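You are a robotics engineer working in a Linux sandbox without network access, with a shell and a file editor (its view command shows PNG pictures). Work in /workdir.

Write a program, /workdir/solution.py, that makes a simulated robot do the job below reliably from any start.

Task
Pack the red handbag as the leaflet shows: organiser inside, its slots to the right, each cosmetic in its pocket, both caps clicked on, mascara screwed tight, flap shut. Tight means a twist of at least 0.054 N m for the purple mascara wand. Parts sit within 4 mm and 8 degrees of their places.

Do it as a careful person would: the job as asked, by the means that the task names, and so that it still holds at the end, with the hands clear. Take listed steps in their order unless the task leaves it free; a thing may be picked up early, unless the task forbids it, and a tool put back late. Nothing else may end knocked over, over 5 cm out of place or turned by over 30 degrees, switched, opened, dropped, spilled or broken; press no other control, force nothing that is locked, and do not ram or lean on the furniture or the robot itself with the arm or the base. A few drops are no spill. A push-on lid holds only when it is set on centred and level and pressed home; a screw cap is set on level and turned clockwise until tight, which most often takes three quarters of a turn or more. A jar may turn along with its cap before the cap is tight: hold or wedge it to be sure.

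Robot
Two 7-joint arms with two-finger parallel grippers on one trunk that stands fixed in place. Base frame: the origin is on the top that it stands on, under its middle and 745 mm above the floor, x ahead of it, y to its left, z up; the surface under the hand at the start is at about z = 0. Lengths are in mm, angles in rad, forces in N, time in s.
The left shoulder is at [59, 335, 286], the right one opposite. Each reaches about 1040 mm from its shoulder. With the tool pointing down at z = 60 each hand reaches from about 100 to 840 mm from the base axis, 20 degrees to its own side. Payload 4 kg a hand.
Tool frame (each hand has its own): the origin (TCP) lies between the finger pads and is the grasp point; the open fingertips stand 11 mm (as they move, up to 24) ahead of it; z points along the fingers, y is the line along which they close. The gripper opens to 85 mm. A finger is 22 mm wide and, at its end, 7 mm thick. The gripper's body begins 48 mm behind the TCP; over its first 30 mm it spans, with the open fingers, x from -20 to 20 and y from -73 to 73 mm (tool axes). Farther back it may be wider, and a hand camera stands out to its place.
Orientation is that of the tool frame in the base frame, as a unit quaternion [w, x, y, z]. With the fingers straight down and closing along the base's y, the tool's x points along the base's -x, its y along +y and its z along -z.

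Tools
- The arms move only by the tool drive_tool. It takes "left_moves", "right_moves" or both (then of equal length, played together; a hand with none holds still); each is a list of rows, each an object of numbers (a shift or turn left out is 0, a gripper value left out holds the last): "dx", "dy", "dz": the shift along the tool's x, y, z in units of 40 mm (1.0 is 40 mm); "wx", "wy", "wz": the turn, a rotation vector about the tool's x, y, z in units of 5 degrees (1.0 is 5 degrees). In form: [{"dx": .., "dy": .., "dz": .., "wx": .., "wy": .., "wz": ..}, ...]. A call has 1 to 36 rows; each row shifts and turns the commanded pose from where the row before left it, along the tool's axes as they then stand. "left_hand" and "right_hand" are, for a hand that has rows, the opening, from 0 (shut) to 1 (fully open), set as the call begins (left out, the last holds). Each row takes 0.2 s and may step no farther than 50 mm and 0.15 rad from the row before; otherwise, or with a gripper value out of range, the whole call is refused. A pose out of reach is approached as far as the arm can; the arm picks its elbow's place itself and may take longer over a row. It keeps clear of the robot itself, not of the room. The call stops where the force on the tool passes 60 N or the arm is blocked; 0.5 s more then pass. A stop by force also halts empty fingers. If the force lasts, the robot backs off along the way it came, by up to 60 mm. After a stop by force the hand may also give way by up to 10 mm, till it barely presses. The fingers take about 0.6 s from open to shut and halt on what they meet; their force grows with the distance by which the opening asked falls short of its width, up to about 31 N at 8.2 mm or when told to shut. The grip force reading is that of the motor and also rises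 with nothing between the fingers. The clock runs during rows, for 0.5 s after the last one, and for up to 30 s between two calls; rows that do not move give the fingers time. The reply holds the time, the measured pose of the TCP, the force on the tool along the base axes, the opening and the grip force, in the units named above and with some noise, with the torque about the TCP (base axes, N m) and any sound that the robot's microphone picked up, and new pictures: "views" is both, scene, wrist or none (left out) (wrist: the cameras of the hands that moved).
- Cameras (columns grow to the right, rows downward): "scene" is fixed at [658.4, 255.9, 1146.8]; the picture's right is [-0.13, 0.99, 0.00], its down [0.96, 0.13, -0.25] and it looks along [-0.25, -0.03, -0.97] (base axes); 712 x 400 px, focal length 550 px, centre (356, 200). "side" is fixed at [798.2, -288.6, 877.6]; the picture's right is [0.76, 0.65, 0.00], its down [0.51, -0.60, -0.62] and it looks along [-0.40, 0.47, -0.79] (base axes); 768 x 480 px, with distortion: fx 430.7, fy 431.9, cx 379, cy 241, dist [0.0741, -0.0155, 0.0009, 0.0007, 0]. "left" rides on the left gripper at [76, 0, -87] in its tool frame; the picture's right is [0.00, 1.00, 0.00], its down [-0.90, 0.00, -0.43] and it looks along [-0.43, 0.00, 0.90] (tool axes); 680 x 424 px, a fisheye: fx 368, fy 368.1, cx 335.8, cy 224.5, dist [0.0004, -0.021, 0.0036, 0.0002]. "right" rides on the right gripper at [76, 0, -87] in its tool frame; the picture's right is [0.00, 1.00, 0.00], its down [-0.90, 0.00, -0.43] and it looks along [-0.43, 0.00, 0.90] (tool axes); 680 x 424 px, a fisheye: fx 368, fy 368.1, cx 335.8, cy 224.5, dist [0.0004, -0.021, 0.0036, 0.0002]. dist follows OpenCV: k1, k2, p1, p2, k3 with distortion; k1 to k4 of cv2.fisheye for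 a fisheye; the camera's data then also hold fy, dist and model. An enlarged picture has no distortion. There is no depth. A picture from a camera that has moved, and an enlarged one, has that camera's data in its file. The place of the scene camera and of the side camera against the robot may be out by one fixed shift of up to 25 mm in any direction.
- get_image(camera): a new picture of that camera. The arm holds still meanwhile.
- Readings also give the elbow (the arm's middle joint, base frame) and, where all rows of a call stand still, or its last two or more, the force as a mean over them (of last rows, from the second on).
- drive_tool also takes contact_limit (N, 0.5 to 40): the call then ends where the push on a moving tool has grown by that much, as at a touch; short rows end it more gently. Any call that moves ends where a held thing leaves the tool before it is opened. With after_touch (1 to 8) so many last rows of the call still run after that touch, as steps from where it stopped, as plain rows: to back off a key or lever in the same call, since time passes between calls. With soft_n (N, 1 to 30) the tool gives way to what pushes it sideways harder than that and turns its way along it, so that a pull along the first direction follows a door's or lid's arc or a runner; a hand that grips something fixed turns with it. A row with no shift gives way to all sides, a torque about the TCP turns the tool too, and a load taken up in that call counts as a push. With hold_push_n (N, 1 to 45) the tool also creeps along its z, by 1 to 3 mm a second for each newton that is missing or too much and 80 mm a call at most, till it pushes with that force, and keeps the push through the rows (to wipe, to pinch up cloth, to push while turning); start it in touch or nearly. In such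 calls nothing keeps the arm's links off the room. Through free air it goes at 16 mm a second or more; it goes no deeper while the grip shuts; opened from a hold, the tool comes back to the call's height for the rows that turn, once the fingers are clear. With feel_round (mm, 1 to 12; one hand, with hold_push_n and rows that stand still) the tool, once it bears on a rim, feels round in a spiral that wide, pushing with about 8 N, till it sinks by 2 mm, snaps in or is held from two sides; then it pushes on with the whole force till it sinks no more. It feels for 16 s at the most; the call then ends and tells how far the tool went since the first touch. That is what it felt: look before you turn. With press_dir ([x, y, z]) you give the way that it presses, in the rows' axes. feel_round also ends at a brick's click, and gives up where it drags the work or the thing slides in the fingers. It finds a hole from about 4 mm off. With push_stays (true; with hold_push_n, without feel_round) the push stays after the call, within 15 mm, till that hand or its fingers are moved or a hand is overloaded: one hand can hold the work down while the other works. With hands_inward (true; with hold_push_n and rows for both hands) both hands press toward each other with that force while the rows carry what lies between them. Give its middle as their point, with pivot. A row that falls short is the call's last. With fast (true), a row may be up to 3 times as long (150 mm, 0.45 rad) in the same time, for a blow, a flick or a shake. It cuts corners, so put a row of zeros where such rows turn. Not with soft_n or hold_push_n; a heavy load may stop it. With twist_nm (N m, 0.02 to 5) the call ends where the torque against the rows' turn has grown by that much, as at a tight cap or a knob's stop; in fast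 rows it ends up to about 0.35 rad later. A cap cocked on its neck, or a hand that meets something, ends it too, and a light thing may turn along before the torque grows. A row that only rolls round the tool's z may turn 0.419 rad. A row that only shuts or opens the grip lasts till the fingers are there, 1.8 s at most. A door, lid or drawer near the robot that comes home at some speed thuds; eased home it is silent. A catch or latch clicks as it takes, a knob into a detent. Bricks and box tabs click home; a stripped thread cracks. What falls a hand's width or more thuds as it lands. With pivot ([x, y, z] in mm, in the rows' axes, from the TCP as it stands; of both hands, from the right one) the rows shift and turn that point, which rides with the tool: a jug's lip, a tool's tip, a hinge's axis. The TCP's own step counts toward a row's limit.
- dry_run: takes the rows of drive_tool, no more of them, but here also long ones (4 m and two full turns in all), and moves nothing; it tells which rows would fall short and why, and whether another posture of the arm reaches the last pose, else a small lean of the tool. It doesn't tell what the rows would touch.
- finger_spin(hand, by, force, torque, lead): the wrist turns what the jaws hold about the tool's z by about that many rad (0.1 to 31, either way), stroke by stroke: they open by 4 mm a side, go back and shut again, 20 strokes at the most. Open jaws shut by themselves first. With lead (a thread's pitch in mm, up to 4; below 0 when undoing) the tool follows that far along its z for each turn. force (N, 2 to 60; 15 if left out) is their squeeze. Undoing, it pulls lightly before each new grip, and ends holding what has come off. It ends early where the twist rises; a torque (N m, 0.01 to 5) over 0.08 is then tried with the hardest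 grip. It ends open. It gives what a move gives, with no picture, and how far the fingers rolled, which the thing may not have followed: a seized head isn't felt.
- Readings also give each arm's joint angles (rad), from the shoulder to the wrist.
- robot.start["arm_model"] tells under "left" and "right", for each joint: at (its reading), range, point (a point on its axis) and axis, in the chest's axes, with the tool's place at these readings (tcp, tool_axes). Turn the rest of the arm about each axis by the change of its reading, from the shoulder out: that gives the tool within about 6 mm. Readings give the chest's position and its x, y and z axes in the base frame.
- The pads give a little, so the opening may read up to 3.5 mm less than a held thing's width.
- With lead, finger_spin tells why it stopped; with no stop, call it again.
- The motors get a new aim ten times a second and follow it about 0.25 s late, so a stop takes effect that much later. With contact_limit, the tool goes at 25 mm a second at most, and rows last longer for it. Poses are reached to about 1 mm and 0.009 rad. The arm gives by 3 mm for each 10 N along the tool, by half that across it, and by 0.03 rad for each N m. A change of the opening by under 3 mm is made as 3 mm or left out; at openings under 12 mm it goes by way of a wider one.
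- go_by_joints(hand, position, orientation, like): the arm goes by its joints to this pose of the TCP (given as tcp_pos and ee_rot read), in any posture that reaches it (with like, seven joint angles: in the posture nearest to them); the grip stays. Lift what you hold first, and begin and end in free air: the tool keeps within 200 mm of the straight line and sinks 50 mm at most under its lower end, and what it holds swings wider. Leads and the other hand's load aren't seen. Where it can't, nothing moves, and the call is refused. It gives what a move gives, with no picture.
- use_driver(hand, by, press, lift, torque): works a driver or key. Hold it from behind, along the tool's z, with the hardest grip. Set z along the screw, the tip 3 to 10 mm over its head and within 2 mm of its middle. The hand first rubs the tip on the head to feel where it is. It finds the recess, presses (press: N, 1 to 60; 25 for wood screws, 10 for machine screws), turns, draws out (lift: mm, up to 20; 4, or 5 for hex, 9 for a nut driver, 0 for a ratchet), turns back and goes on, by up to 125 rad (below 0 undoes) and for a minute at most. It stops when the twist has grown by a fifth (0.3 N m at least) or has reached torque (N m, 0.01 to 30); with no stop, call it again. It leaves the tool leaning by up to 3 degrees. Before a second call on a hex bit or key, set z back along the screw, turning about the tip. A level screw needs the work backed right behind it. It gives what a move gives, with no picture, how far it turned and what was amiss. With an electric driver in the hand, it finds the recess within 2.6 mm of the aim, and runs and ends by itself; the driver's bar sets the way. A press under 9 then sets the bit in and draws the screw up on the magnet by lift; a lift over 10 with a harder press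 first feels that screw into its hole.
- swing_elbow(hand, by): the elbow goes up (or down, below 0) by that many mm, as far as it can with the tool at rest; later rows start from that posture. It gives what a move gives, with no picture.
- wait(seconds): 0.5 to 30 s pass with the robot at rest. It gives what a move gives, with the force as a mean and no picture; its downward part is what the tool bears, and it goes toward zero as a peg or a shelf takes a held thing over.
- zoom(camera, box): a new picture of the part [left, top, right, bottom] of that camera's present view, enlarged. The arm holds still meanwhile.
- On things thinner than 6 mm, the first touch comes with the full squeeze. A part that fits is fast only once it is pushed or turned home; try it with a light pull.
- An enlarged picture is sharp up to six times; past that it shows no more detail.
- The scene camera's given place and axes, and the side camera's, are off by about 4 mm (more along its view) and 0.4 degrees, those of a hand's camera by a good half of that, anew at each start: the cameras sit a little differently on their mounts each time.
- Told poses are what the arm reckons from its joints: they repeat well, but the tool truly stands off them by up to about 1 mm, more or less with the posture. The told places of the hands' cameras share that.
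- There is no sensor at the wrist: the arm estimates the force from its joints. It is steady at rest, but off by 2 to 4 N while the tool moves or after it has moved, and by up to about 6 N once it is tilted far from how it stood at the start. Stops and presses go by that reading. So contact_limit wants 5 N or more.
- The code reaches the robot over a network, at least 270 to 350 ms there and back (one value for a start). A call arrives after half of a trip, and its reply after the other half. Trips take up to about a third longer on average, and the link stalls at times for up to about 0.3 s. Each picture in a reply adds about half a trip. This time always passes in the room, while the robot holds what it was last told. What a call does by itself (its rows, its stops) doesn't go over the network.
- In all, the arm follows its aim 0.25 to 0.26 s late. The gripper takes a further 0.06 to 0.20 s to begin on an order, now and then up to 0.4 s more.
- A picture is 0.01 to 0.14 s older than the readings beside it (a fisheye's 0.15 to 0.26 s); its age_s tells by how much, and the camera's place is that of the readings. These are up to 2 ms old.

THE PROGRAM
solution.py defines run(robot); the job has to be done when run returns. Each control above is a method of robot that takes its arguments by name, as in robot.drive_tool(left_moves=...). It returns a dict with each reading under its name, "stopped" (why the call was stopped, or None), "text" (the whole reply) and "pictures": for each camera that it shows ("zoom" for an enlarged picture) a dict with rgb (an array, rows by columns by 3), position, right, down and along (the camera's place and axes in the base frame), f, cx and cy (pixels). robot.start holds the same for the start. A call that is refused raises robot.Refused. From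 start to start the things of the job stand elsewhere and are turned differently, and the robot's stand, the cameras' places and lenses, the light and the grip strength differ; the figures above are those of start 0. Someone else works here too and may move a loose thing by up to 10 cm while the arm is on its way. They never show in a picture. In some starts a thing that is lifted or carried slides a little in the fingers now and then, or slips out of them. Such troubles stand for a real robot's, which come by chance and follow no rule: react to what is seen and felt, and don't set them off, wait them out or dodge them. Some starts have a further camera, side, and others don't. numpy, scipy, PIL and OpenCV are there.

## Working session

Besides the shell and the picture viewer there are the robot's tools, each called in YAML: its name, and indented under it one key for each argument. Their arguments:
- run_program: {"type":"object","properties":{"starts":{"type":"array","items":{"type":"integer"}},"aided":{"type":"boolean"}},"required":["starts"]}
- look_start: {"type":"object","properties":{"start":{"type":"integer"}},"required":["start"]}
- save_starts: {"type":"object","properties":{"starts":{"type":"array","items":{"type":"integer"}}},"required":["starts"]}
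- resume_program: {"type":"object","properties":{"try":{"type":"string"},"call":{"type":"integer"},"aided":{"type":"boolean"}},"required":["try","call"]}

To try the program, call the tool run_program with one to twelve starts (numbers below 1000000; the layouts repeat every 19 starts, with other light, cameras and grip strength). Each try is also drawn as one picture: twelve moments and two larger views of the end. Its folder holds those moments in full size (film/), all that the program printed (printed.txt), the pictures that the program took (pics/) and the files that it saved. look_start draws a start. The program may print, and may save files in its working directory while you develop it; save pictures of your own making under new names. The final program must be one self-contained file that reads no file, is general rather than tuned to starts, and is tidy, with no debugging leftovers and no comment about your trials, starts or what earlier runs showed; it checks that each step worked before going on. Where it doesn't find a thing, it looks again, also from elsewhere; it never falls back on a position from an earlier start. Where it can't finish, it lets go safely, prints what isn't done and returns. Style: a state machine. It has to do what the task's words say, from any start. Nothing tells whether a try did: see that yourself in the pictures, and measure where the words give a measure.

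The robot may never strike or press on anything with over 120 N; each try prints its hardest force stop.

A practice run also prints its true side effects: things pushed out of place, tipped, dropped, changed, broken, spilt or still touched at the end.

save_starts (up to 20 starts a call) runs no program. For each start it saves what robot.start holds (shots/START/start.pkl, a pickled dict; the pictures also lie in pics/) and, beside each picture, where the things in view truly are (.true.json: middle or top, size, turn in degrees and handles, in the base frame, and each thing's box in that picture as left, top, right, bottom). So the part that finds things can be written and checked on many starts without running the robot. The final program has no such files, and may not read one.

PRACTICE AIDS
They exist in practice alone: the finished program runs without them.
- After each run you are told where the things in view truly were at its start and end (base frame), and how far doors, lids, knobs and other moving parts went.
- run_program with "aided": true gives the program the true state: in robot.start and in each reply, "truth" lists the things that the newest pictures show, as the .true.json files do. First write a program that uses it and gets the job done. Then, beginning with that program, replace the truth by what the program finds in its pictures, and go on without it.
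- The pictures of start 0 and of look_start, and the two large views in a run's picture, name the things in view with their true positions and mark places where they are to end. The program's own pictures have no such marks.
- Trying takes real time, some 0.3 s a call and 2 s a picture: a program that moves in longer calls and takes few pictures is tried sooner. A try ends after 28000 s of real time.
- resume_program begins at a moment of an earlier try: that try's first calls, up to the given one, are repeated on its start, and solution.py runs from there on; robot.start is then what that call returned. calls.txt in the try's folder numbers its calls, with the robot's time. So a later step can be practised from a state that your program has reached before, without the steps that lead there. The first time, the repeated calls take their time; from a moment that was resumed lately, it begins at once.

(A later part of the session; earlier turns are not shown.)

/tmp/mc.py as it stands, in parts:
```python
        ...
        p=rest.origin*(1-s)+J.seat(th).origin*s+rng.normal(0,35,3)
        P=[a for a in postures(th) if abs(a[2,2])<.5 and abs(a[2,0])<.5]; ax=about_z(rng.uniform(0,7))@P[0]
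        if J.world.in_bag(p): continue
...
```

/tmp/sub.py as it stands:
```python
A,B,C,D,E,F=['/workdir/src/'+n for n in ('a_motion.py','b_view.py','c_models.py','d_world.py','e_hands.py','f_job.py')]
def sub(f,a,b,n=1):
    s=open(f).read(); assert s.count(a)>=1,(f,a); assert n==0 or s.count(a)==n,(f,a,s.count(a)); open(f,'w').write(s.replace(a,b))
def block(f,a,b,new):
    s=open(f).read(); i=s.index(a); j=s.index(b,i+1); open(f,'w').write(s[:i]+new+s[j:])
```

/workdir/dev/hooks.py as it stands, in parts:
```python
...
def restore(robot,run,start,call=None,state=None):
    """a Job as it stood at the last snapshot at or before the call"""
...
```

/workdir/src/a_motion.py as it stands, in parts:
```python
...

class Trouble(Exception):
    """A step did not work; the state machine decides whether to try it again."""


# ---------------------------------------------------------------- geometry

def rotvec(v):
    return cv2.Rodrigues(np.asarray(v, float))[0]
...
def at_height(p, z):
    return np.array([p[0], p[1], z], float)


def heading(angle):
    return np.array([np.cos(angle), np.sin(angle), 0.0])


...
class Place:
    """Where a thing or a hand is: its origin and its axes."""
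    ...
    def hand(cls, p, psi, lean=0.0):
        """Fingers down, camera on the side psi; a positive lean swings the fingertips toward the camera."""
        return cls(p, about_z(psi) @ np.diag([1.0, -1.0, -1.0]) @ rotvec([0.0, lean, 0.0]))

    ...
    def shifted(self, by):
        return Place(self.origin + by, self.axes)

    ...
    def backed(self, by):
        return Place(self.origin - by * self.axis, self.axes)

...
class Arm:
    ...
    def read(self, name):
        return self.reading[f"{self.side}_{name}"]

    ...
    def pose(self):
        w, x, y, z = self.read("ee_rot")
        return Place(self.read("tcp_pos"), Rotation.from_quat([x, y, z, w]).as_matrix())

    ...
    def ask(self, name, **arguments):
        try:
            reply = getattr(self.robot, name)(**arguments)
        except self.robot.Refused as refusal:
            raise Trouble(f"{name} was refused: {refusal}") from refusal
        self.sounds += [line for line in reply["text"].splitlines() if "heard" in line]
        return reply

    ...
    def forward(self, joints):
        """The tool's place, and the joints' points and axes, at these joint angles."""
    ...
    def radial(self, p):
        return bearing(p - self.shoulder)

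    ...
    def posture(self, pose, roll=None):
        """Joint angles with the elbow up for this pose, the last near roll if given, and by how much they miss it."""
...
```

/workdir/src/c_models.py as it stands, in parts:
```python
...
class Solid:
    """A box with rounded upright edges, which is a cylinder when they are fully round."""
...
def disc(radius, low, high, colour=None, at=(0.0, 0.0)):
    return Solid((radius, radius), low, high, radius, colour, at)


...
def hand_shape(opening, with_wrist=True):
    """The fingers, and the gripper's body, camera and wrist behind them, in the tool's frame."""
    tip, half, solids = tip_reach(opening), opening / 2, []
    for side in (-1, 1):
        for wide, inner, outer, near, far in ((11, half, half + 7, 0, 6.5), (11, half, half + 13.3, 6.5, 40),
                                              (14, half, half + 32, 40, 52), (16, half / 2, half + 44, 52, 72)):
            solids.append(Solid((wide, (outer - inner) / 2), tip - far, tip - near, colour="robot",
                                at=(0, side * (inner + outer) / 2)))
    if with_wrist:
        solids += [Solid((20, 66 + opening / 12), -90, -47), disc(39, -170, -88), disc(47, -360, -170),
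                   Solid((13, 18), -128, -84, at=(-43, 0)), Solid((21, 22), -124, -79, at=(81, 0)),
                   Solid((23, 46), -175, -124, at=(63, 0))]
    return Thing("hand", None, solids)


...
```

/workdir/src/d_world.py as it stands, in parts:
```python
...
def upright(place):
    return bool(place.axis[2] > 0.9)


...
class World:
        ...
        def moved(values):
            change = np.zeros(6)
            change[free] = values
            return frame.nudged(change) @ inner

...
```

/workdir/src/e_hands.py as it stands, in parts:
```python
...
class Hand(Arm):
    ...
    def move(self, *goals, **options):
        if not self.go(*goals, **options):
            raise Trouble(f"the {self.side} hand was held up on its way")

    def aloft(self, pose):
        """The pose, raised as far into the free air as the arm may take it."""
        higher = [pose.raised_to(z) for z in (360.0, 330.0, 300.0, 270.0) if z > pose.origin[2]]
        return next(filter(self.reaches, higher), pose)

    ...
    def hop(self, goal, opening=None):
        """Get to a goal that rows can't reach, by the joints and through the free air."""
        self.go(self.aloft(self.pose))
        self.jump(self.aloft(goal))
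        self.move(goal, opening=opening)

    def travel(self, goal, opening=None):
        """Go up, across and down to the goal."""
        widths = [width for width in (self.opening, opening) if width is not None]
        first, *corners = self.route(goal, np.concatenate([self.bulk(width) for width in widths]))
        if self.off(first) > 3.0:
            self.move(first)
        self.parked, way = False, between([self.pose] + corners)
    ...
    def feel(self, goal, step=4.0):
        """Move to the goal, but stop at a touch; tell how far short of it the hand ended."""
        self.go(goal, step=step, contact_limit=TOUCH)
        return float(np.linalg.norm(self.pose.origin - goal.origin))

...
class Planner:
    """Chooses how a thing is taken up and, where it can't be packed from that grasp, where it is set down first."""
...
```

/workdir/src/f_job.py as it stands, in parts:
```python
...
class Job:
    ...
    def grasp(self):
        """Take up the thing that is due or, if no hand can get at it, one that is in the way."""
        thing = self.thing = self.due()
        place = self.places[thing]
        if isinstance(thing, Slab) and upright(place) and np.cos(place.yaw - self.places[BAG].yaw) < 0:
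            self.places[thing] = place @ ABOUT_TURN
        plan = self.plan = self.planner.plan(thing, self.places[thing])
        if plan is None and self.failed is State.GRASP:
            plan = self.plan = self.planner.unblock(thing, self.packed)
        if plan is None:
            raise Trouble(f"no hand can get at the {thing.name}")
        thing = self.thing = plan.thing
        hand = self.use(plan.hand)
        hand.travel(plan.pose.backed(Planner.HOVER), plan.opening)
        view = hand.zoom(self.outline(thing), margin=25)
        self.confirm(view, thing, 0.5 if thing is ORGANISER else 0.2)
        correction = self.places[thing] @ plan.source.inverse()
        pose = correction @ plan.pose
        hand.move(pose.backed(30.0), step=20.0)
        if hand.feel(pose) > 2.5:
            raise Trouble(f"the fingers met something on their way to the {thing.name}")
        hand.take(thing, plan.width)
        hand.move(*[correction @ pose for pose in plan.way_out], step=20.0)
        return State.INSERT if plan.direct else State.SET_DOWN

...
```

```bash
cd /workdir && cat > solution.py <<'E'
exec(open('/workdir/dev/hooks.py').read())
def run(robot):
    call=563
    J=restore(robot,49,109,call); h=J.hand
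    def jump(pose,like=None):
        x, y, z, w = Rotation.from_matrix(pose.axes).as_quat()
        try:
            h.call("go_by_joints", hand=h.side, position=pose.origin.tolist(), orientation=[w, x, y, z],**({} if like is None else dict(like=list(like))))
            print('ok',h.read('joint angles'),h.reading['t'])
        except Trouble as e: print(e)
    near=Place.hand(at_height(h.shoulder+380*heading(h.radial(h.pose.origin)),360.),h.pose.psi)
    print(h.go(near),h.read('joint angles'),h.reading['t'])
    q=h.posture(near)[0]; q0=np.array(h.read('joint angles'))
    for s in np.linspace(0,1,6):
        t,pts,_=h.forward(q0+(q-q0)*s); print(t.origin.round(),pts[3].round())
    print('lower goal'); jump(near.shifted(-60*UP),h.posture(near.shifted(-60*UP))[0])
    print('half'); jump(near,(q+q0)/2)
    print('full'); jump(near,q)
    print('none'); jump(near.shifted([30,0,0]))
E
```

```text
(no output)
```

resume_program:
  try: "049_start109"
  call: 563
  aided: true

```text
start 109: the program ran to its end; ended at 1094 s after 5 calls; force stops 0; side effects: bag highlighter is still touched; picture: runs/051_start109/film.png
truly, at the start (base frame, mm): red handbag middle [376.0, 329.0, 80.0], turned 89.0 degrees; beige organiser middle [267.0, 73.0, 72.0], turned 89.0 degrees; gold lipstick middle [385.0, -1.0, 46.0], turned 89.0 degrees; purple mascara middle [387.0, 69.0, 41.0], turned 89.0 degrees; teal perfume spray middle [492.0, -70.0, 40.0], turned 2.0 degrees; orange serum bottle middle [439.0, 528.0, 69.0], turned 89.0 degrees; pink highlighter carton middle [329.0, 550.0, 46.0], turned 89.0 degrees; black blusher compact middle [330.0, 630.0, 40.0], turned 89.0 degrees; gold lipstick cap middle [465.0, -2.0, 31.0], turned 89.0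 degrees; purple mascara wand middle [467.0, 68.0, 70.0], turned 89.0 degrees; teal perfume cap middle [468.0, 138.0, 35.0], turned 89.0 degrees; red handbag flap middle [266.0, 331.0, 163.0], turned to 172.0 degrees (shut 0.0, open 172.0); white work board middle [366.0, 329.0, 11.0], turned 89.0 degrees; steel wand stand middle [467.0, 68.0, 49.0], turned 89.0 degrees
truly, at the end (base frame, mm): red handbag middle [376.0, 329.0, 80.0], turned 89.0 degrees; beige organiser middle [377.0, 329.0, 78.0], turned 89.0 degrees; purple mascara middle [376.0, 266.0, 66.0], turned 65.0 degrees; teal perfume spray middle [377.0, 298.0, 75.0], turned 6.0 degrees; orange serum bottle middle [439.0, 528.0, 69.0], turned 89.0 degrees; pink highlighter carton middle [387.0, 585.0, 344.0], turned 131.0 degrees; black blusher compact middle [378.0, 430.0, 65.0], turned 89.0 degrees; gold lipstick cap middle [375.0, 233.0, 90.0], turned 104.0 degrees; purple mascara wand middle [376.0, 266.0, 91.0], turned 117.0 degrees; teal perfume cap middle [377.0, 298.0, 109.0], turned -56.0 degrees; red handbag flap middle [266.0, 331.0, 163.0], turned to 172.0 degrees (shut 0.0, open 172.0); white work board middle [366.0, 329.0, 11.0], turned 89.0 degrees
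truly, parts that move: red handbag flap turns from 0 (shut) to 172 (open) degrees: 172 at the start, 172 to 172 on the way, 172 at the end
True [1.887, -0.188, 2.545, 1.515, 0.101, 1.475, -0.049] 1091.7
[352. 580. 360.] [100. 396. 700.]
[345. 580. 400.] [ 66. 375. 705.]
[344. 575. 422.] [ 61. 347. 707.]
[349. 571. 417.] [ 79. 333. 706.]
[353. 574. 391.] [103. 345. 704.]
[352. 581. 360.] [111. 382. 700.]
lower goal
go_by_joints was refused: it found no way there; nothing moved
half
go_by_joints was refused: it found no way there; nothing moved
full
go_by_joints was refused: it found no way there; nothing moved
none
ok [1.881, -0.271, 2.405, 1.447, 0.185, 1.496, -0.178] 1094.1
```

```bash
cd /workdir && cat > solution.py <<'E'
exec(open('/workdir/dev/hooks.py').read())
def run(robot):
    call=563
    J=restore(robot,49,109,call); h=J.hand
    def jump(pose,like=None):
        x, y, z, w = Rotation.from_matrix(pose.axes).as_quat()
        try:
            h.call("go_by_joints", hand=h.side, position=pose.origin.tolist(), orientation=[w, x, y, z],**({} if like is None else dict(like=list(like))))
            print('ok',h.read('joint angles'),h.reading['t']); return True
        except Trouble as e: print(str(e)[-40:])
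    near=Place.hand(at_height(h.shoulder+380*heading(h.radial(h.pose.origin)),360.),h.pose.psi)
    print(h.go(near),h.read('joint angles'),h.reading['t'])
    q=h.posture(near)[0]; q0=np.array(h.read('joint angles'))
    for s in (0,.1,.2,.3,.4,.6,.8,1.):
        print(s,end=' '); jump(near,q0+(q-q0)*s)
    for r in (340,300,260):
        near=Place.hand(at_height(h.shoulder+r*heading(h.radial(h.pose.origin)),360.),h.pose.psi); q=h.posture(near)[0]
        print(r,h.go(near),h.read('joint angles'),q,end=' ')
        if jump(near,q): break
E
```

```text
(no output)
```

resume_program:
  try: "049_start109"
  call: 563
  aided: true

```text
start 109: the program ran to its end; ended at 1109 s after 13 calls; force stops 0; side effects: bag highlighter is still touched; picture: runs/052_start109/film.png
truly, at the start (base frame, mm): red handbag middle [376.0, 329.0, 80.0], turned 89.0 degrees; beige organiser middle [267.0, 73.0, 72.0], turned 89.0 degrees; gold lipstick middle [385.0, -1.0, 46.0], turned 89.0 degrees; purple mascara middle [387.0, 69.0, 41.0], turned 89.0 degrees; teal perfume spray middle [492.0, -70.0, 40.0], turned 2.0 degrees; orange serum bottle middle [439.0, 528.0, 69.0], turned 89.0 degrees; pink highlighter carton middle [329.0, 550.0, 46.0], turned 89.0 degrees; black blusher compact middle [330.0, 630.0, 40.0], turned 89.0 degrees; gold lipstick cap middle [465.0, -2.0, 31.0], turned 89.0 degrees; purple mascara wand middle [467.0, 68.0, 70.0], turned 89.0 degrees; teal perfume cap middle [468.0, 138.0, 35.0], turned 89.0 degrees; red handbag flap middle [266.0, 331.0, 163.0], turned to 172.0 degrees (shut 0.0, open 172.0); white work board middle [366.0, 329.0, 11.0], turned 89.0 degrees; steel wand stand middle [467.0, 68.0, 49.0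], turned 89.0 degrees
truly, at the end (base frame, mm): red handbag middle [376.0, 329.0, 80.0], turned 89.0 degrees; beige organiser middle [377.0, 329.0, 78.0], turned 89.0 degrees; purple mascara middle [376.0, 266.0, 66.0], turned 65.0 degrees; teal perfume spray middle [377.0, 298.0, 75.0], turned 6.0 degrees; orange serum bottle middle [439.0, 528.0, 69.0], turned 89.0 degrees; pink highlighter carton middle [296.0, 534.0, 344.0], turned 131.0 degrees; black blusher compact middle [378.0, 430.0, 65.0], turned 89.0 degrees; gold lipstick cap middle [375.0, 233.0, 90.0], turned 104.0 degrees; purple mascara wand middle [376.0, 266.0, 91.0], turned 117.0 degrees; teal perfume cap middle [377.0, 298.0, 109.0], turned -56.0 degrees; red handbag flap middle [266.0, 331.0, 163.0], turned to 172.0 degrees (shut 0.0, open 172.0); handbag leaflet middle [14.0, 658.0, 133.0], turned 102.0 degrees; white work board middle [366.0, 329.0, 11.0], turned 89.0 degrees
truly, parts that move: red handbag flap turns from 0 (shut) to 172 (open) degrees: 172 at the start, 172 to 172 on the way, 172 at the end
True [1.887, -0.188, 2.545, 1.515, 0.101, 1.475, -0.049] 1091.7
0 ok [1.85, -0.194, 2.496, 1.515, 0.113, 1.475, -0.061] 1093.0
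0.1 ok [1.628, -0.243, 2.178, 1.518, 0.195, 1.487, -0.159] 1094.8
0.2 ok [1.578, -0.265, 2.093, 1.52, 0.225, 1.492, -0.194] 1096.0
0.3 ok [1.443, -0.377, 1.791, 1.525, 0.365, 1.532, -0.358] 1098.5
0.4 ed: it found no way there; nothing moved
0.6 ed: it found no way there; nothing moved
0.8 ed: it found no way there; nothing moved
1.0 ed: it found no way there; nothing moved
340 True [1.204, -0.241, 1.682, 1.637, 0.241, 1.48, -0.248] [-0.71  0.08  0.    1.61 -0.    1.46  0.01] ed: it found no way there; nothing moved
300 True [0.787, -0.222, 1.264, 1.731, 0.213, 1.48, -0.257] [-0.72 -0.02 -0.    1.71 -0.    1.45  0.01] ok [-0.452, -0.024, 0.26, 1.712, 0.007, 1.454, 0.003] 1108.4
```

```bash
cd /workdir && sed -i 's/P=\[a for a in postures(th) if/P=[a for g in postures(th) for a in g if/' /tmp/mc.py && (python3 /tmp/mc.py 47 104 1 45 > /tmp/mc0.txt &  python3 /tmp/mc.py 47 101 2 45 > /tmp/mc1.txt; wait); python3 - <<'E'
exec(open('/tmp/sub.py').read())
sub(A,'''class Trouble(Exception):
    """A step did not work; the state machine decides whether to try it again."""
''','''class Trouble(Exception):
    """A step did not work; the state machine decides whether to try it again."""


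class Refusal(Trouble):
    """The robot refused a call, so nothing has moved."""
''')
sub(A,'raise Trouble(f"{name} was refused: {refusal}") from refusal','raise Refusal(f"{name} was refused: {refusal}") from refusal')
sub(E,'''        self.jump(self.aloft(goal))
        self.move(goal, opening=opening)
''','''        try:
            self.jump(self.aloft(goal))
        except Refusal:  # An upper arm that has rolled over can only be righted where it stands upright.
            near = Place.hand(at_height(self.shoulder + 300.0 * heading(self.radial(self.pose.origin)), 360.0), self.pose.psi)
            self.move(near)
            self.jump(near)
            self.jump(self.aloft(goal))
        self.move(goal, opening=opening)
''')
sub(C,'''        solids += [Solid((20, 66 + opening / 12), -90, -47), disc(39, -170, -88), disc(47, -360, -170),
                   Solid((13, 18), -128, -84, at=(-43, 0)), Solid((21, 22), -124, -79, at=(81, 0)),
                   Solid((23, 46), -175, -124, at=(63, 0))]''','''        solids += [Solid((21, 67 + opening / 12), -90, -47), disc(43, -170, -84), disc(51, -360, -166),
                   Solid((17, 24), -134, -78, at=(-45, 0)), Solid((25, 26), -124, -75, at=(81, 0)),
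                   Solid((27, 50), -179, -120, at=(63, 0))]''')
sub(F,'''        hand.move(pose.backed(30.0), step=20.0)
        if hand.feel(pose) > 2.5:''','''        hand.move(pose.backed(Planner.HOVER - 5.0), step=20.0)
        if hand.feel(pose) > 2.5:''')
E
(python3 /tmp/mc.py 47 104 1 45 > /tmp/mc2.txt &  python3 /tmp/mc.py 47 101 2 45 > /tmp/mc3.txt; wait); for f in 0 1 2 3; do echo $f $(grep -c "STUCK" /tmp/mc$f.txt) $(grep -c "unblock" /tmp/mc$f.txt); done; grep "STUCK\|unblock" /tmp/mc[0-3].txt
```

```text
0 2 0
1 0 0
2 2 0
3 0 0
/tmp/mc0.txt:highlighter carton [-76. 172.  30.] LY 17 None STUCK 0s
/tmp/mc0.txt:serum [ 58. 134.  36.] LY 132 None STUCK 0s
/tmp/mc2.txt:highlighter carton [-76. 172.  30.] LY 17 None STUCK 0s
/tmp/mc2.txt:serum [ 58. 134.  36.] LY 132 None STUCK 0s
```

```bash
cd /workdir && cp dev/sol_dev.py solution.py && cat solution.py
```

```text
exec(open('/workdir/dev/hooks.py').read())
run=dev_run
```

run_program:
  starts: [111,112,113,114,115,116,117,118,119,120,121,122]
  aided: true

```text
start 111: the program ran to its end; ended at 849 s after 423 calls; force stops 0; side effects: none; picture: runs/053_start111/film.png
truly, at the start (base frame, mm): red handbag middle [355.0, 291.0, 80.0], turned 89.0 degrees; beige organiser middle [244.0, 36.0, 72.0], turned 89.0 degrees; gold lipstick middle [494.0, -106.0, 36.0], turned -125.0 degrees; purple mascara middle [364.0, 31.0, 41.0], turned 89.0 degrees; teal perfume spray middle [514.0, 154.0, 40.0], turned 125.0 degrees; orange serum bottle middle [419.0, 490.0, 69.0], turned 89.0 degrees; pink highlighter carton middle [310.0, 512.0, 46.0], turned 89.0 degrees; black blusher compact middle [311.0, 592.0, 40.0], turned 89.0 degrees; gold lipstick cap middle [420.0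, -101.0, 10.0], turned 124.0 degrees; purple mascara wand middle [444.0, 29.0, 70.0], turned 89.0 degrees; teal perfume cap middle [446.0, 99.0, 35.0], turned 89.0 degrees; red handbag flap middle [245.0, 294.0, 163.0], turned to 172.0 degrees (shut 0.0, open 172.0); steel wand stand middle [444.0, 29.0, 49.0], turned 89.0 degrees; white work board middle [345.0, 292.0, 11.0], turned 89.0 degrees
truly, at the end (base frame, mm): red handbag middle [355.0, 291.0, 80.0], turned 89.0 degrees; beige organiser middle [357.0, 291.0, 78.0], turned 89.0 degrees; gold lipstick middle [355.0, 195.0, 71.0], turned -101.0 degrees; purple mascara middle [356.0, 228.0, 66.0], turned 72.0 degrees; teal perfume spray middle [356.0, 260.0, 75.0], turned 120.0 degrees; orange serum bottle middle [358.0, 323.0, 82.0], turned 89.0 degrees; pink highlighter carton middle [358.0, 359.0, 71.0], turned 89.0 degrees; black blusher compact middle [360.0, 392.0, 65.0], turned 89.0 degrees; gold lipstick cap middle [355.0, 195.0, 90.0], turned 72.0 degrees; purple mascara wand middle [356.0, 228.0, 91.0], turned 59.0 degrees; teal perfume cap middle [356.0, 260.0, 108.0], turned 89.0 degrees; red handbag flap middle [376.0, 291.0, 126.0], turned to -0.0 degrees (shut 0.0, open 172.0); handbag leaflet middle [-11.0, 672.0, 133.0], turned 97.0 degrees
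truly, parts that move: red handbag flap turns from 0 (shut) to 172 (open) degrees: 172 at the start, -0 to 172 on the way, -0 at the end
grasp: the fingers met something on their way to the mascara
The handbag is packed and shut.

start 112: the program ran to its end; ended at 712 s after 359 calls; force stops 0; side effects: none; picture: runs/053_start112/film.png
truly, at the start (base frame, mm): red handbag middle [348.0, 287.0, 80.0], turned 89.0 degrees; beige organiser middle [240.0, 30.0, 72.0], turned 89.0 degrees; gold lipstick middle [359.0, -43.0, 46.0], turned 89.0 degrees; purple mascara middle [360.0, 27.0, 41.0], turned 89.0 degrees; teal perfume spray middle [361.0, 97.0, 50.0], turned 89.0 degrees; orange serum bottle middle [411.0, 486.0, 69.0], turned 89.0 degrees; pink highlighter carton middle [301.0, 507.0, 46.0], turned 89.0 degrees; black blusher compact middle [302.0, 587.0, 40.0], turned 89.0 degrees; gold lipstick cap middle [439.0, -44.0, 31.0], turned 89.0 degrees; purple mascara wand middle [440.0, 26.0, 70.0], turned 89.0 degrees; teal perfume cap middle [441.0, 96.0, 35.0], turned 89.0 degrees; steel wand stand middle [440.0, 26.0, 49.0], turned 89.0 degrees; red handbag flap middle [238.0, 288.0, 163.0], turned to 172.0 degrees (shut 0.0, open 172.0); white work board middle [338.0, 287.0, 11.0], turned 89.0 degrees
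truly, at the end (base frame, mm): red handbag middle [349.0, 287.0, 80.0], turned 89.0 degrees; beige organiser middle [350.0, 287.0, 78.0], turned 89.0 degrees; gold lipstick middle [348.0, 191.0, 71.0], turned 124.0 degrees; purple mascara middle [349.0, 223.0, 66.0], turned -135.0 degrees; teal perfume spray middle [349.0, 256.0, 75.0], turned 88.0 degrees; orange serum bottle middle [351.0, 320.0, 82.0], turned 88.0 degrees; pink highlighter carton middle [351.0, 356.0, 71.0], turned 89.0 degrees; black blusher compact middle [351.0, 388.0, 65.0], turned 90.0 degrees; gold lipstick cap middle [348.0, 191.0, 90.0], turned 120.0 degrees; purple mascara wand middle [349.0, 223.0, 91.0], turned -171.0 degrees; teal perfume cap middle [349.0, 256.0, 108.0], turned 88.0 degrees; red handbag flap middle [370.0, 287.0, 126.0], turned to -0.0 degrees (shut 0.0, open 172.0); handbag leaflet middle [-29.0, 639.0, 133.0], turned 99.0 degrees
truly, parts that move: red handbag flap turns from 0 (shut) to 172 (open) degrees: 172 at the start, -0 to 172 on the way, -0 at the end
The handbag is packed and shut.

start 113: the program ran to its end; ended at 213 s after 75 calls; force stops 0; side effects: none; picture: runs/053_start113/film.png
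truly, at the start (base frame, mm): red handbag middle [360.0, 290.0, 80.0], turned 90.0 degrees; beige organiser middle [255.0, 32.0, 72.0], turned 90.0 degrees; gold lipstick middle [473.0, -105.0, 36.0], turned -103.0 degrees; purple mascara middle [375.0, 30.0, 41.0], turned 90.0 degrees; teal perfume spray middle [145.0, 258.0, 11.0], turned -88.0 degrees; orange serum bottle middle [420.0, 490.0, 69.0], turned 90.0 degrees; pink highlighter carton middle [310.0, 510.0, 46.0], turned 90.0 degrees; black blusher compact middle [310.0, 590.0, 40.0], turned 90.0 degrees; gold lipstick cap middle [528.0, -51.0, 10.0], turned -160.0 degrees; purple mascara wand middle [455.0, 30.0, 70.0], turned 90.0 degrees; teal perfume cap middle [455.0, 100.0, 35.0], turned 90.0 degrees; red handbag flap middle [250.0, 290.0, 163.0], turned to 172.0 degrees (shut 0.0, open 172.0); steel wand stand middle [455.0, 30.0, 49.0], turned 90.0 degrees; white work board middle [350.0, 290.0, 11.0], turned 90.0 degrees
truly, at the end (base frame, mm): red handbag middle [360.0, 290.0, 80.0], turned 90.0 degrees; beige organiser middle [360.0, 291.0, 78.0], turned 90.0 degrees; gold lipstick middle [473.0, -105.0, 36.0], turned -103.0 degrees; purple mascara middle [375.0, 30.0, 41.0], turned 90.0 degrees; teal perfume spray middle [144.0, 263.0, 12.0], turned -88.0 degrees; orange serum bottle middle [420.0, 490.0, 69.0], turned 90.0 degrees; pink highlighter carton middle [310.0, 510.0, 46.0], turned 90.0 degrees; black blusher compact middle [310.0, 590.0, 40.0], turned 90.0 degrees; gold lipstick cap middle [528.0, -51.0, 10.0], turned -160.0 degrees; purple mascara wand middle [455.0, 30.0, 70.0], turned 90.0 degrees; teal perfume cap middle [455.0, 100.0, 35.0], turned 90.0 degrees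; red handbag flap middle [250.0, 290.0, 163.0], turned to 172.0 degrees (shut 0.0, open 172.0); white work board middle [350.0, 290.0, 11.0], turned 90.0 degrees; handbag leaflet middle [29.0, 620.0, 133.0], turned 82.0 degrees; steel wand stand middle [455.0, 30.0, 49.0], turned 90.0 degrees
truly, parts that move: red handbag flap turns from 0 (shut) to 172 (open) degrees: 172 at the start, 172 to 172 on the way, 172 at the end
set_down: the right hand was held up on its way
set_down: the right hand was held up on its way
set_down: the right hand was held up on its way
set_down: the right hand was held up on its way
set_down: the right hand was held up on its way
set_down: the right hand was held up on its way
set_down: the right hand was held up on its way
set_down: the right hand was held up on its way
leave: the right hand was held up on its way
leave: the right hand was held up on its way
Not done: perfume, mascara, lipstick, perfume cap, lipstick cap, mascara wand, blusher compact, highlighter carton, serum, flap.

start 114: the program ran to its end; ended at 811 s after 406 calls; force stops 0; side effects: none; picture: runs/053_start114/film.png
truly, at the start (base frame, mm): red handbag middle [355.0, 292.0, 80.0], turned 90.0 degrees; beige organiser middle [251.0, 34.0, 72.0], turned 90.0 degrees; gold lipstick middle [371.0, -38.0, 46.0], turned 90.0 degrees; purple mascara middle [371.0, 32.0, 41.0], turned 90.0 degrees; teal perfume spray middle [523.0, 239.0, 40.0], turned 43.0 degrees; orange serum bottle middle [415.0, 493.0, 69.0], turned 90.0 degrees; pink highlighter carton middle [305.0, 512.0, 46.0], turned 90.0 degrees; black blusher compact middle [305.0, 592.0, 40.0], turned 90.0 degrees; gold lipstick cap middle [463.0, -108.0, 10.0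], turned 120.0 degrees; purple mascara wand middle [451.0, 33.0, 70.0], turned 90.0 degrees; teal perfume cap middle [451.0, 103.0, 35.0], turned 90.0 degrees; steel wand stand middle [451.0, 33.0, 49.0], turned 90.0 degrees; red handbag flap middle [245.0, 292.0, 163.0], turned to 172.0 degrees (shut 0.0, open 172.0); white work board middle [345.0, 292.0, 11.0], turned 90.0 degrees
truly, at the end (base frame, mm): red handbag middle [357.0, 294.0, 80.0], turned 90.0 degrees; beige organiser middle [357.0, 293.0, 78.0], turned 90.0 degrees; gold lipstick middle [356.0, 197.0, 71.0], turned 124.0 degrees; purple mascara middle [357.0, 230.0, 66.0], turned -127.0 degrees; teal perfume spray middle [357.0, 262.0, 75.0], turned 40.0 degrees; orange serum bottle middle [357.0, 327.0, 82.0], turned 90.0 degrees; pink highlighter carton middle [358.0, 363.0, 71.0], turned 90.0 degrees; black blusher compact middle [358.0, 395.0, 65.0], turned 90.0 degrees; gold lipstick cap middle [356.0, 197.0, 90.0], turned 24.0 degrees; purple mascara wand middle [357.0, 230.0, 91.0], turned -167.0 degrees; teal perfume cap middle [357.0, 262.0, 108.0], turned 90.0 degrees; handbag leaflet middle [40.0, 615.0, 133.0], turned 81.0 degrees; red handbag flap middle [378.0, 293.0, 126.0], turned to -0.0 degrees (shut 0.0, open 172.0)
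truly, parts that move: red handbag flap turns from 0 (shut) to 172 (open) degrees: 172 at the start, -0 to 172 on the way, -0 at the end
The handbag is packed and shut.

start 115: the program ran to its end; ended at 750 s after 365 calls; force stops 0; side effects: none; picture: runs/053_start115/film.png
truly, at the start (base frame, mm): red handbag middle [374.0, 303.0, 80.0], turned 89.0 degrees; beige organiser middle [263.0, 48.0, 72.0], turned 89.0 degrees; gold lipstick middle [381.0, -27.0, 46.0], turned 89.0 degrees; purple mascara middle [383.0, 43.0, 41.0], turned 89.0 degrees; teal perfume spray middle [385.0, 113.0, 50.0], turned 89.0 degrees; orange serum bottle middle [439.0, 502.0, 69.0], turned 89.0 degrees; pink highlighter carton middle [329.0, 524.0, 46.0], turned 89.0 degrees; black blusher compact middle [331.0, 604.0, 40.0], turned 89.0 degrees; gold lipstick cap middle [461.0, -29.0, 31.0], turned 89.0 degrees; purple mascara wand middle [463.0, 41.0, 70.0], turned 89.0 degrees; teal perfume cap middle [464.0, 111.0, 35.0], turned 89.0 degrees; red handbag flap middle [264.0, 306.0, 163.0], turned to 172.0 degrees (shut 0.0, open 172.0); steel wand stand middle [463.0, 41.0, 49.0], turned 89.0 degrees; white work board middle [364.0, 303.0, 11.0], turned 89.0 degrees
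truly, at the end (base frame, mm): red handbag middle [375.0, 303.0, 80.0], turned 89.0 degrees; beige organiser middle [377.0, 304.0, 78.0], turned 88.0 degrees; gold lipstick middle [374.0, 207.0, 71.0], turned 123.0 degrees; purple mascara middle [375.0, 240.0, 66.0], turned 87.0 degrees; teal perfume spray middle [376.0, 272.0, 75.0], turned 88.0 degrees; orange serum bottle middle [378.0, 336.0, 82.0], turned 89.0 degrees; pink highlighter carton middle [379.0, 373.0, 71.0], turned 88.0 degrees; black blusher compact middle [379.0, 404.0, 65.0], turned 88.0 degrees; gold lipstick cap middle [374.0, 207.0, 90.0], turned 102.0 degrees; purple mascara wand middle [375.0, 240.0, 91.0], turned 74.0 degrees; teal perfume cap middle [376.0, 272.0, 109.0], turned 91.0 degrees; red handbag flap middle [396.0, 303.0, 126.0], turned to -0.0 degrees (shut 0.0, open 172.0); handbag leaflet middle [3.0, 657.0, 133.0], turned 100.0 degrees
truly, parts that move: red handbag flap turns from 0 (shut) to 172 (open) degrees: 172 at the start, -0 to 172 on the way, -0 at the end
The handbag is packed and shut.

start 116: the program ran to its end; ended at 800 s after 402 calls; force stops 0; side effects: none; picture: runs/053_start116/film.png
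truly, at the start (base frame, mm): red handbag middle [366.0, 314.0, 80.0], turned 91.0 degrees; beige organiser middle [264.0, 55.0, 72.0], turned 91.0 degrees; gold lipstick middle [385.0, -15.0, 46.0], turned 91.0 degrees; purple mascara middle [384.0, 55.0, 41.0], turned 91.0 degrees; teal perfume spray middle [383.0, 125.0, 50.0], turned 91.0 degrees; orange serum bottle middle [423.0, 515.0, 69.0], turned 91.0 degrees; pink highlighter carton middle [313.0, 534.0, 46.0], turned 91.0 degrees; black blusher compact middle [312.0, 614.0, 40.0], turned 91.0 degrees; gold lipstick cap middle [481.0, -76.0, 10.0], turned -66.0 degrees; purple mascara wand middle [464.0, 56.0, 70.0], turned 91.0 degrees; teal perfume cap middle [463.0, 126.0, 35.0], turned 91.0 degrees; red handbag flap middle [256.0, 313.0, 163.0], turned to 172.0 degrees (shut 0.0, open 172.0); steel wand stand middle [464.0, 56.0, 49.0], turned 91.0 degrees; white work board middle [356.0, 314.0, 11.0], turned 91.0 degrees
truly, at the end (base frame, mm): red handbag middle [367.0, 315.0, 80.0], turned 90.0 degrees; beige organiser middle [368.0, 315.0, 78.0], turned 90.0 degrees; gold lipstick middle [369.0, 219.0, 71.0], turned 124.0 degrees; purple mascara middle [369.0, 252.0, 66.0], turned 125.0 degrees; teal perfume spray middle [368.0, 284.0, 75.0], turned 91.0 degrees; orange serum bottle middle [367.0, 349.0, 82.0], turned 100.0 degrees; pink highlighter carton middle [367.0, 384.0, 71.0], turned 90.0 degrees; black blusher compact middle [368.0, 416.0, 65.0], turned 90.0 degrees; gold lipstick cap middle [369.0, 219.0, 90.0], turned -77.0 degrees; purple mascara wand middle [369.0, 252.0, 91.0], turned 112.0 degrees; teal perfume cap middle [368.0, 284.0, 108.0], turned 90.0 degrees; red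 handbag flap middle [387.0, 315.0, 126.0], turned to -0.0 degrees (shut 0.0, open 172.0); handbag leaflet middle [-5.0, 620.0, 133.0], turned 85.0 degrees
truly, parts that move: red handbag flap turns from 0 (shut) to 172 (open) degrees: 172 at the start, -0 to 172 on the way, -0 at the end
The handbag is packed and shut.

start 117: the program ran to its end; ended at 750 s after 374 calls; force stops 0; side effects: none; picture: runs/053_start117/film.png
truly, at the start (base frame, mm): red handbag middle [346.0, 328.0, 80.0], turned 88.0 degrees; beige organiser middle [232.0, 74.0, 72.0], turned 88.0 degrees; gold lipstick middle [417.0, -65.0, 36.0], turned -6.0 degrees; purple mascara middle [351.0, 68.0, 41.0], turned 88.0 degrees; teal perfume spray middle [354.0, 137.0, 50.0], turned 88.0 degrees; orange serum bottle middle [413.0, 526.0, 69.0], turned 88.0 degrees; pink highlighter carton middle [304.0, 550.0, 46.0], turned 88.0 degrees; black blusher compact middle [307.0, 630.0, 40.0], turned 88.0 degrees; gold lipstick cap middle [429.0, -5.0, 31.0], turned 88.0 degrees; purple mascara wand middle [431.0, 65.0, 70.0], turned 88.0 degrees; teal perfume cap middle [434.0, 135.0, 35.0], turned 88.0 degrees; steel wand stand middle [431.0, 65.0, 49.0], turned 88.0 degrees; red handbag flap middle [236.0, 332.0, 163.0], turned to 172.0 degrees (shut 0.0, open 172.0); white work board middle [336.0, 328.0, 11.0], turned 88.0 degrees
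truly, at the end (base frame, mm): red handbag middle [346.0, 328.0, 80.0], turned 88.0 degrees; beige organiser middle [348.0, 329.0, 78.0], turned 88.0 degrees; gold lipstick middle [345.0, 232.0, 71.0], turned 28.0 degrees; purple mascara middle [346.0, 264.0, 66.0], turned -156.0 degrees; teal perfume spray middle [347.0, 298.0, 75.0], turned 89.0 degrees; orange serum bottle middle [349.0, 362.0, 82.0], turned 88.0 degrees; pink highlighter carton middle [351.0, 397.0, 71.0], turned 88.0 degrees; black blusher compact middle [351.0, 430.0, 65.0], turned 90.0 degrees; gold lipstick cap middle [345.0, 232.0, 90.0], turned 103.0 degrees; purple mascara wand middle [346.0, 264.0, 91.0], turned -168.0 degrees; teal perfume cap middle [347.0, 298.0, 109.0], turned 89.0 degrees; red handbag flap middle [367.0, 327.0, 126.0], turned to -0.0 degrees (shut 0.0, open 172.0); handbag leaflet middle [-34.0, 636.0, 133.0], turned 103.0 degrees
truly, parts that move: red handbag flap turns from 0 (shut) to 172 (open) degrees: 172 at the start, -0 to 172 on the way, -0 at the end
The handbag is packed and shut.

start 118: the program ran to its end; ended at 943 s after 463 calls; force stops 0; side effects: none; picture: runs/053_start118/film.png
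truly, at the start (base frame, mm): red handbag middle [343.0, 327.0, 80.0], turned 88.0 degrees; beige organiser middle [230.0, 73.0, 72.0], turned 88.0 degrees; gold lipstick middle [546.0, 50.0, 9.0], turned 87.0 degrees; purple mascara middle [350.0, 67.0, 41.0], turned 88.0 degrees; teal perfume spray middle [352.0, 137.0, 50.0], turned 88.0 degrees; orange serum bottle middle [410.0, 525.0, 69.0], turned 88.0 degrees; pink highlighter carton middle [301.0, 549.0, 46.0], turned 88.0 degrees; black blusher compact middle [303.0, 629.0, 40.0], turned 88.0 degrees; gold lipstick cap middle [530.0, -73.0, 10.0], turned -127.0 degrees; purple mascara wand middle [430.0, 64.0, 70.0], turned 88.0 degrees; teal perfume cap middle [432.0, 134.0, 35.0], turned 88.0 degrees; steel wand stand middle [430.0, 64.0, 49.0], turned 88.0 degrees; red handbag flap middle [233.0, 331.0, 163.0], turned to 172.0 degrees (shut 0.0, open 172.0); white work board middle [333.0, 328.0, 11.0], turned 88.0 degrees
truly, at the end (base frame, mm): red handbag middle [344.0, 328.0, 80.0], turned 88.0 degrees; beige organiser middle [344.0, 329.0, 78.0], turned 88.0 degrees; gold lipstick middle [341.0, 232.0, 71.0], turned 31.0 degrees; purple mascara middle [342.0, 265.0, 66.0], turned 71.0 degrees; teal perfume spray middle [343.0, 297.0, 75.0], turned 87.0 degrees; orange serum bottle middle [345.0, 361.0, 82.0], turned 88.0 degrees; pink highlighter carton middle [347.0, 397.0, 71.0], turned 88.0 degrees; black blusher compact middle [347.0, 430.0, 65.0], turned 88.0 degrees; gold lipstick cap middle [341.0, 232.0, 90.0], turned -24.0 degrees; purple mascara wand middle [342.0, 265.0, 91.0], turned 58.0 degrees; teal perfume cap middle [344.0, 297.0, 109.0], turned 87.0 degrees; red handbag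 flap middle [365.0, 327.0, 126.0], turned to -0.0 degrees (shut 0.0, open 172.0)
truly, parts that move: red handbag flap turns from 0 (shut) to 172 (open) degrees: 172 at the start, -0 to 172 on the way, -0 at the end
grasp: the organiser is no longer where it was
The handbag is packed and shut.

start 119: the program ran to its end; ended at 844 s after 408 calls; force stops 0; side effects: none; picture: runs/053_start119/film.png
truly, at the start (base frame, mm): red handbag middle [368.0, 296.0, 80.0], turned 91.0 degrees; beige organiser middle [270.0, 36.0, 72.0], turned 91.0 degrees; gold lipstick middle [192.0, 40.0, 36.0], turned -35.0 degrees; purple mascara middle [390.0, 37.0, 41.0], turned 91.0 degrees; teal perfume spray middle [138.0, 142.0, 11.0], turned 78.0 degrees; orange serum bottle middle [423.0, 498.0, 69.0], turned 91.0 degrees; pink highlighter carton middle [312.0, 515.0, 46.0], turned 91.0 degrees; black blusher compact middle [310.0, 595.0, 40.0], turned 91.0 degrees; gold lipstick cap middle [472.0, -31.0, 31.0], turned 91.0 degrees; purple mascara wand middle [470.0, 39.0, 70.0], turned 91.0 degrees; teal perfume cap middle [468.0, 109.0, 35.0], turned 91.0 degrees; steel wand stand middle [470.0, 39.0, 49.0], turned 91.0 degrees; red handbag flap middle [258.0, 293.0, 163.0], turned to 172.0 degrees (shut 0.0, open 172.0); white work board middle [358.0, 296.0, 11.0], turned 91.0 degrees
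truly, at the end (base frame, mm): red handbag middle [368.0, 296.0, 80.0], turned 91.0 degrees; beige organiser middle [369.0, 298.0, 78.0], turned 91.0 degrees; gold lipstick middle [372.0, 201.0, 71.0], turned 12.0 degrees; purple mascara middle [371.0, 234.0, 66.0], turned 99.0 degrees; teal perfume spray middle [371.0, 267.0, 75.0], turned -10.0 degrees; orange serum bottle middle [369.0, 331.0, 82.0], turned 91.0 degrees; pink highlighter carton middle [367.0, 367.0, 71.0], turned 91.0 degrees; black blusher compact middle [367.0, 399.0, 65.0], turned 91.0 degrees; gold lipstick cap middle [372.0, 201.0, 90.0], turned 126.0 degrees; purple mascara wand middle [371.0, 234.0, 91.0], turned 64.0 degrees; teal perfume cap middle [371.0, 267.0, 109.0], turned 91.0 degrees; red handbag flap middle [389.0, 297.0, 126.0], turned to -0.0 degrees (shut 0.0, open 172.0); handbag leaflet middle [-3.0, 679.0, 133.0], turned 97.0 degrees
truly, parts that move: red handbag flap turns from 0 (shut) to 172 (open) degrees: 172 at the start, -0 to 172 on the way, -0 at the end
The handbag is packed and shut.

start 120: the program ran to its end; ended at 738 s after 368 calls; force stops 0; side effects: none; picture: runs/053_start120/film.png
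truly, at the start (base frame, mm): red handbag middle [347.0, 312.0, 80.0], turned 86.0 degrees; beige organiser middle [225.0, 61.0, 72.0], turned 86.0 degrees; gold lipstick middle [446.0, -86.0, 36.0], turned -36.0 degrees; purple mascara middle [345.0, 51.0, 41.0], turned 86.0 degrees; teal perfume spray middle [514.0, 305.0, 40.0], turned -71.0 degrees; orange serum bottle middle [420.0, 507.0, 69.0], turned 86.0 degrees; pink highlighter carton middle [312.0, 535.0, 46.0], turned 86.0 degrees; black blusher compact middle [317.0, 614.0, 40.0], turned 86.0 degrees; gold lipstick cap middle [420.0, -24.0, 31.0], turned 86.0 degrees; purple mascara wand middle [424.0, 46.0, 70.0], turned 86.0 degrees; teal perfume cap middle [429.0, 116.0, 35.0], turned 86.0 degrees; steel wand stand middle [424.0, 46.0, 49.0], turned 86.0 degrees; red handbag flap middle [237.0, 319.0, 163.0], turned to 172.0 degrees (shut 0.0, open 172.0); white work board middle [337.0, 312.0, 11.0], turned 86.0 degrees
truly, at the end (base frame, mm): red handbag middle [347.0, 312.0, 80.0], turned 86.0 degrees; beige organiser middle [348.0, 310.0, 78.0], turned 86.0 degrees; gold lipstick middle [342.0, 214.0, 71.0], turned -9.0 degrees; purple mascara middle [344.0, 246.0, 66.0], turned -173.0 degrees; teal perfume spray middle [346.0, 279.0, 75.0], turned -67.0 degrees; orange serum bottle middle [351.0, 343.0, 82.0], turned 86.0 degrees; pink highlighter carton middle [354.0, 378.0, 71.0], turned 86.0 degrees; black blusher compact middle [355.0, 411.0, 65.0], turned 88.0 degrees; gold lipstick cap middle [342.0, 214.0, 90.0], turned 101.0 degrees; purple mascara wand middle [344.0, 246.0, 91.0], turned 174.0 degrees; teal perfume cap middle [346.0, 279.0, 109.0], turned 86.0 degrees; red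 handbag flap middle [368.0, 310.0, 126.0], turned to -0.0 degrees (shut 0.0, open 172.0); handbag leaflet middle [-37.0, 626.0, 133.0], turned 92.0 degrees
truly, parts that move: red handbag flap turns from 0 (shut) to 172 (open) degrees: 172 at the start, -0 to 172 on the way, -0 at the end
The handbag is packed and shut.

start 121: the program ran to its end; ended at 797 s after 386 calls; force stops 0; side effects: none; picture: runs/053_start121/film.png
truly, at the start (base frame, mm): red handbag middle [355.0, 301.0, 80.0], turned 88.0 degrees; beige organiser middle [239.0, 47.0, 72.0], turned 88.0 degrees; gold lipstick middle [516.0, 202.0, 36.0], turned 77.0 degrees; purple mascara middle [359.0, 41.0, 41.0], turned 88.0 degrees; teal perfume spray middle [362.0, 110.0, 50.0], turned 88.0 degrees; orange serum bottle middle [423.0, 498.0, 69.0], turned 88.0 degrees; pink highlighter carton middle [314.0, 523.0, 46.0], turned 88.0 degrees; black blusher compact middle [317.0, 603.0, 40.0], turned 88.0 degrees; gold lipstick cap middle [467.0, -111.0, 10.0], turned -64.0 degrees; purple mascara wand middle [439.0, 37.0, 70.0], turned 88.0 degrees; teal perfume cap middle [442.0, 107.0, 35.0], turned 88.0 degrees; steel wand stand middle [439.0, 37.0, 49.0], turned 88.0 degrees; red handbag flap middle [245.0, 305.0, 163.0], turned to 172.0 degrees (shut 0.0, open 172.0); white work board middle [345.0, 301.0, 11.0], turned 88.0 degrees
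truly, at the end (base frame, mm): red handbag middle [355.0, 301.0, 80.0], turned 88.0 degrees; beige organiser middle [356.0, 299.0, 78.0], turned 87.0 degrees; gold lipstick middle [351.0, 203.0, 71.0], turned 77.0 degrees; purple mascara middle [352.0, 235.0, 66.0], turned 38.0 degrees; teal perfume spray middle [354.0, 268.0, 75.0], turned 87.0 degrees; orange serum bottle middle [357.0, 332.0, 82.0], turned 87.0 degrees; pink highlighter carton middle [358.0, 368.0, 71.0], turned 87.0 degrees; black blusher compact middle [360.0, 400.0, 65.0], turned 88.0 degrees; gold lipstick cap middle [351.0, 202.0, 91.0], turned -60.0 degrees; purple mascara wand middle [352.0, 235.0, 91.0], turned 24.0 degrees; teal perfume cap middle [354.0, 267.0, 109.0], turned 91.0 degrees; red handbag flap middle [376.0, 300.0, 126.0], turned to -0.0 degrees (shut 0.0, open 172.0); handbag leaflet middle [-5.0, 634.0, 133.0], turned 74.0 degrees
truly, parts that move: red handbag flap turns from 0 (shut) to 172 (open) degrees: 172 at the start, -0 to 172 on the way, -0 at the end
The handbag is packed and shut.

start 122: the program ran to its end; ended at 695 s after 342 calls; force stops 0; side effects: none; picture: runs/053_start122/film.png
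truly, at the start (base frame, mm): red handbag middle [343.0, 310.0, 80.0], turned 86.0 degrees; beige organiser middle [221.0, 59.0, 72.0], turned 86.0 degrees; gold lipstick middle [336.0, -21.0, 46.0], turned 86.0 degrees; purple mascara middle [340.0, 49.0, 41.0], turned 86.0 degrees; teal perfume spray middle [345.0, 119.0, 50.0], turned 86.0 degrees; orange serum bottle middle [417.0, 505.0, 69.0], turned 86.0 degrees; pink highlighter carton middle [308.0, 533.0, 46.0], turned 86.0 degrees; black blusher compact middle [314.0, 612.0, 40.0], turned 86.0 degrees; gold lipstick cap middle [415.0, -26.0, 31.0], turned 86.0 degrees; purple mascara wand middle [420.0, 44.0, 70.0], turned 86.0 degrees; teal perfume cap middle [425.0, 114.0, 35.0], turned 86.0 degrees; red handbag flap middle [233.0, 317.0, 163.0], turned to 172.0 degrees (shut 0.0, open 172.0); steel wand stand middle [420.0, 44.0, 49.0], turned 86.0 degrees; white work board middle [333.0, 310.0, 11.0], turned 86.0 degrees
truly, at the end (base frame, mm): red handbag middle [344.0, 310.0, 80.0], turned 86.0 degrees; beige organiser middle [347.0, 309.0, 78.0], turned 86.0 degrees; gold lipstick middle [340.0, 213.0, 71.0], turned 121.0 degrees; purple mascara middle [343.0, 246.0, 66.0], turned -157.0 degrees; teal perfume spray middle [345.0, 278.0, 75.0], turned 87.0 degrees; orange serum bottle middle [349.0, 343.0, 82.0], turned 86.0 degrees; pink highlighter carton middle [352.0, 379.0, 71.0], turned 86.0 degrees; black blusher compact middle [353.0, 410.0, 65.0], turned 86.0 degrees; gold lipstick cap middle [340.0, 213.0, 90.0], turned 101.0 degrees; purple mascara wand middle [343.0, 246.0, 91.0], turned -170.0 degrees; teal perfume cap middle [345.0, 278.0, 108.0], turned 85.0 degrees; red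 handbag flap middle [365.0, 308.0, 126.0], turned to -0.0 degrees (shut 0.0, open 172.0); handbag leaflet middle [-21.0, 662.0, 133.0], turned 91.0 degrees
truly, parts that move: red handbag flap turns from 0 (shut) to 172 (open) degrees: 172 at the start, -0 to 172 on the way, -0 at the end
The handbag is packed and shut.
```

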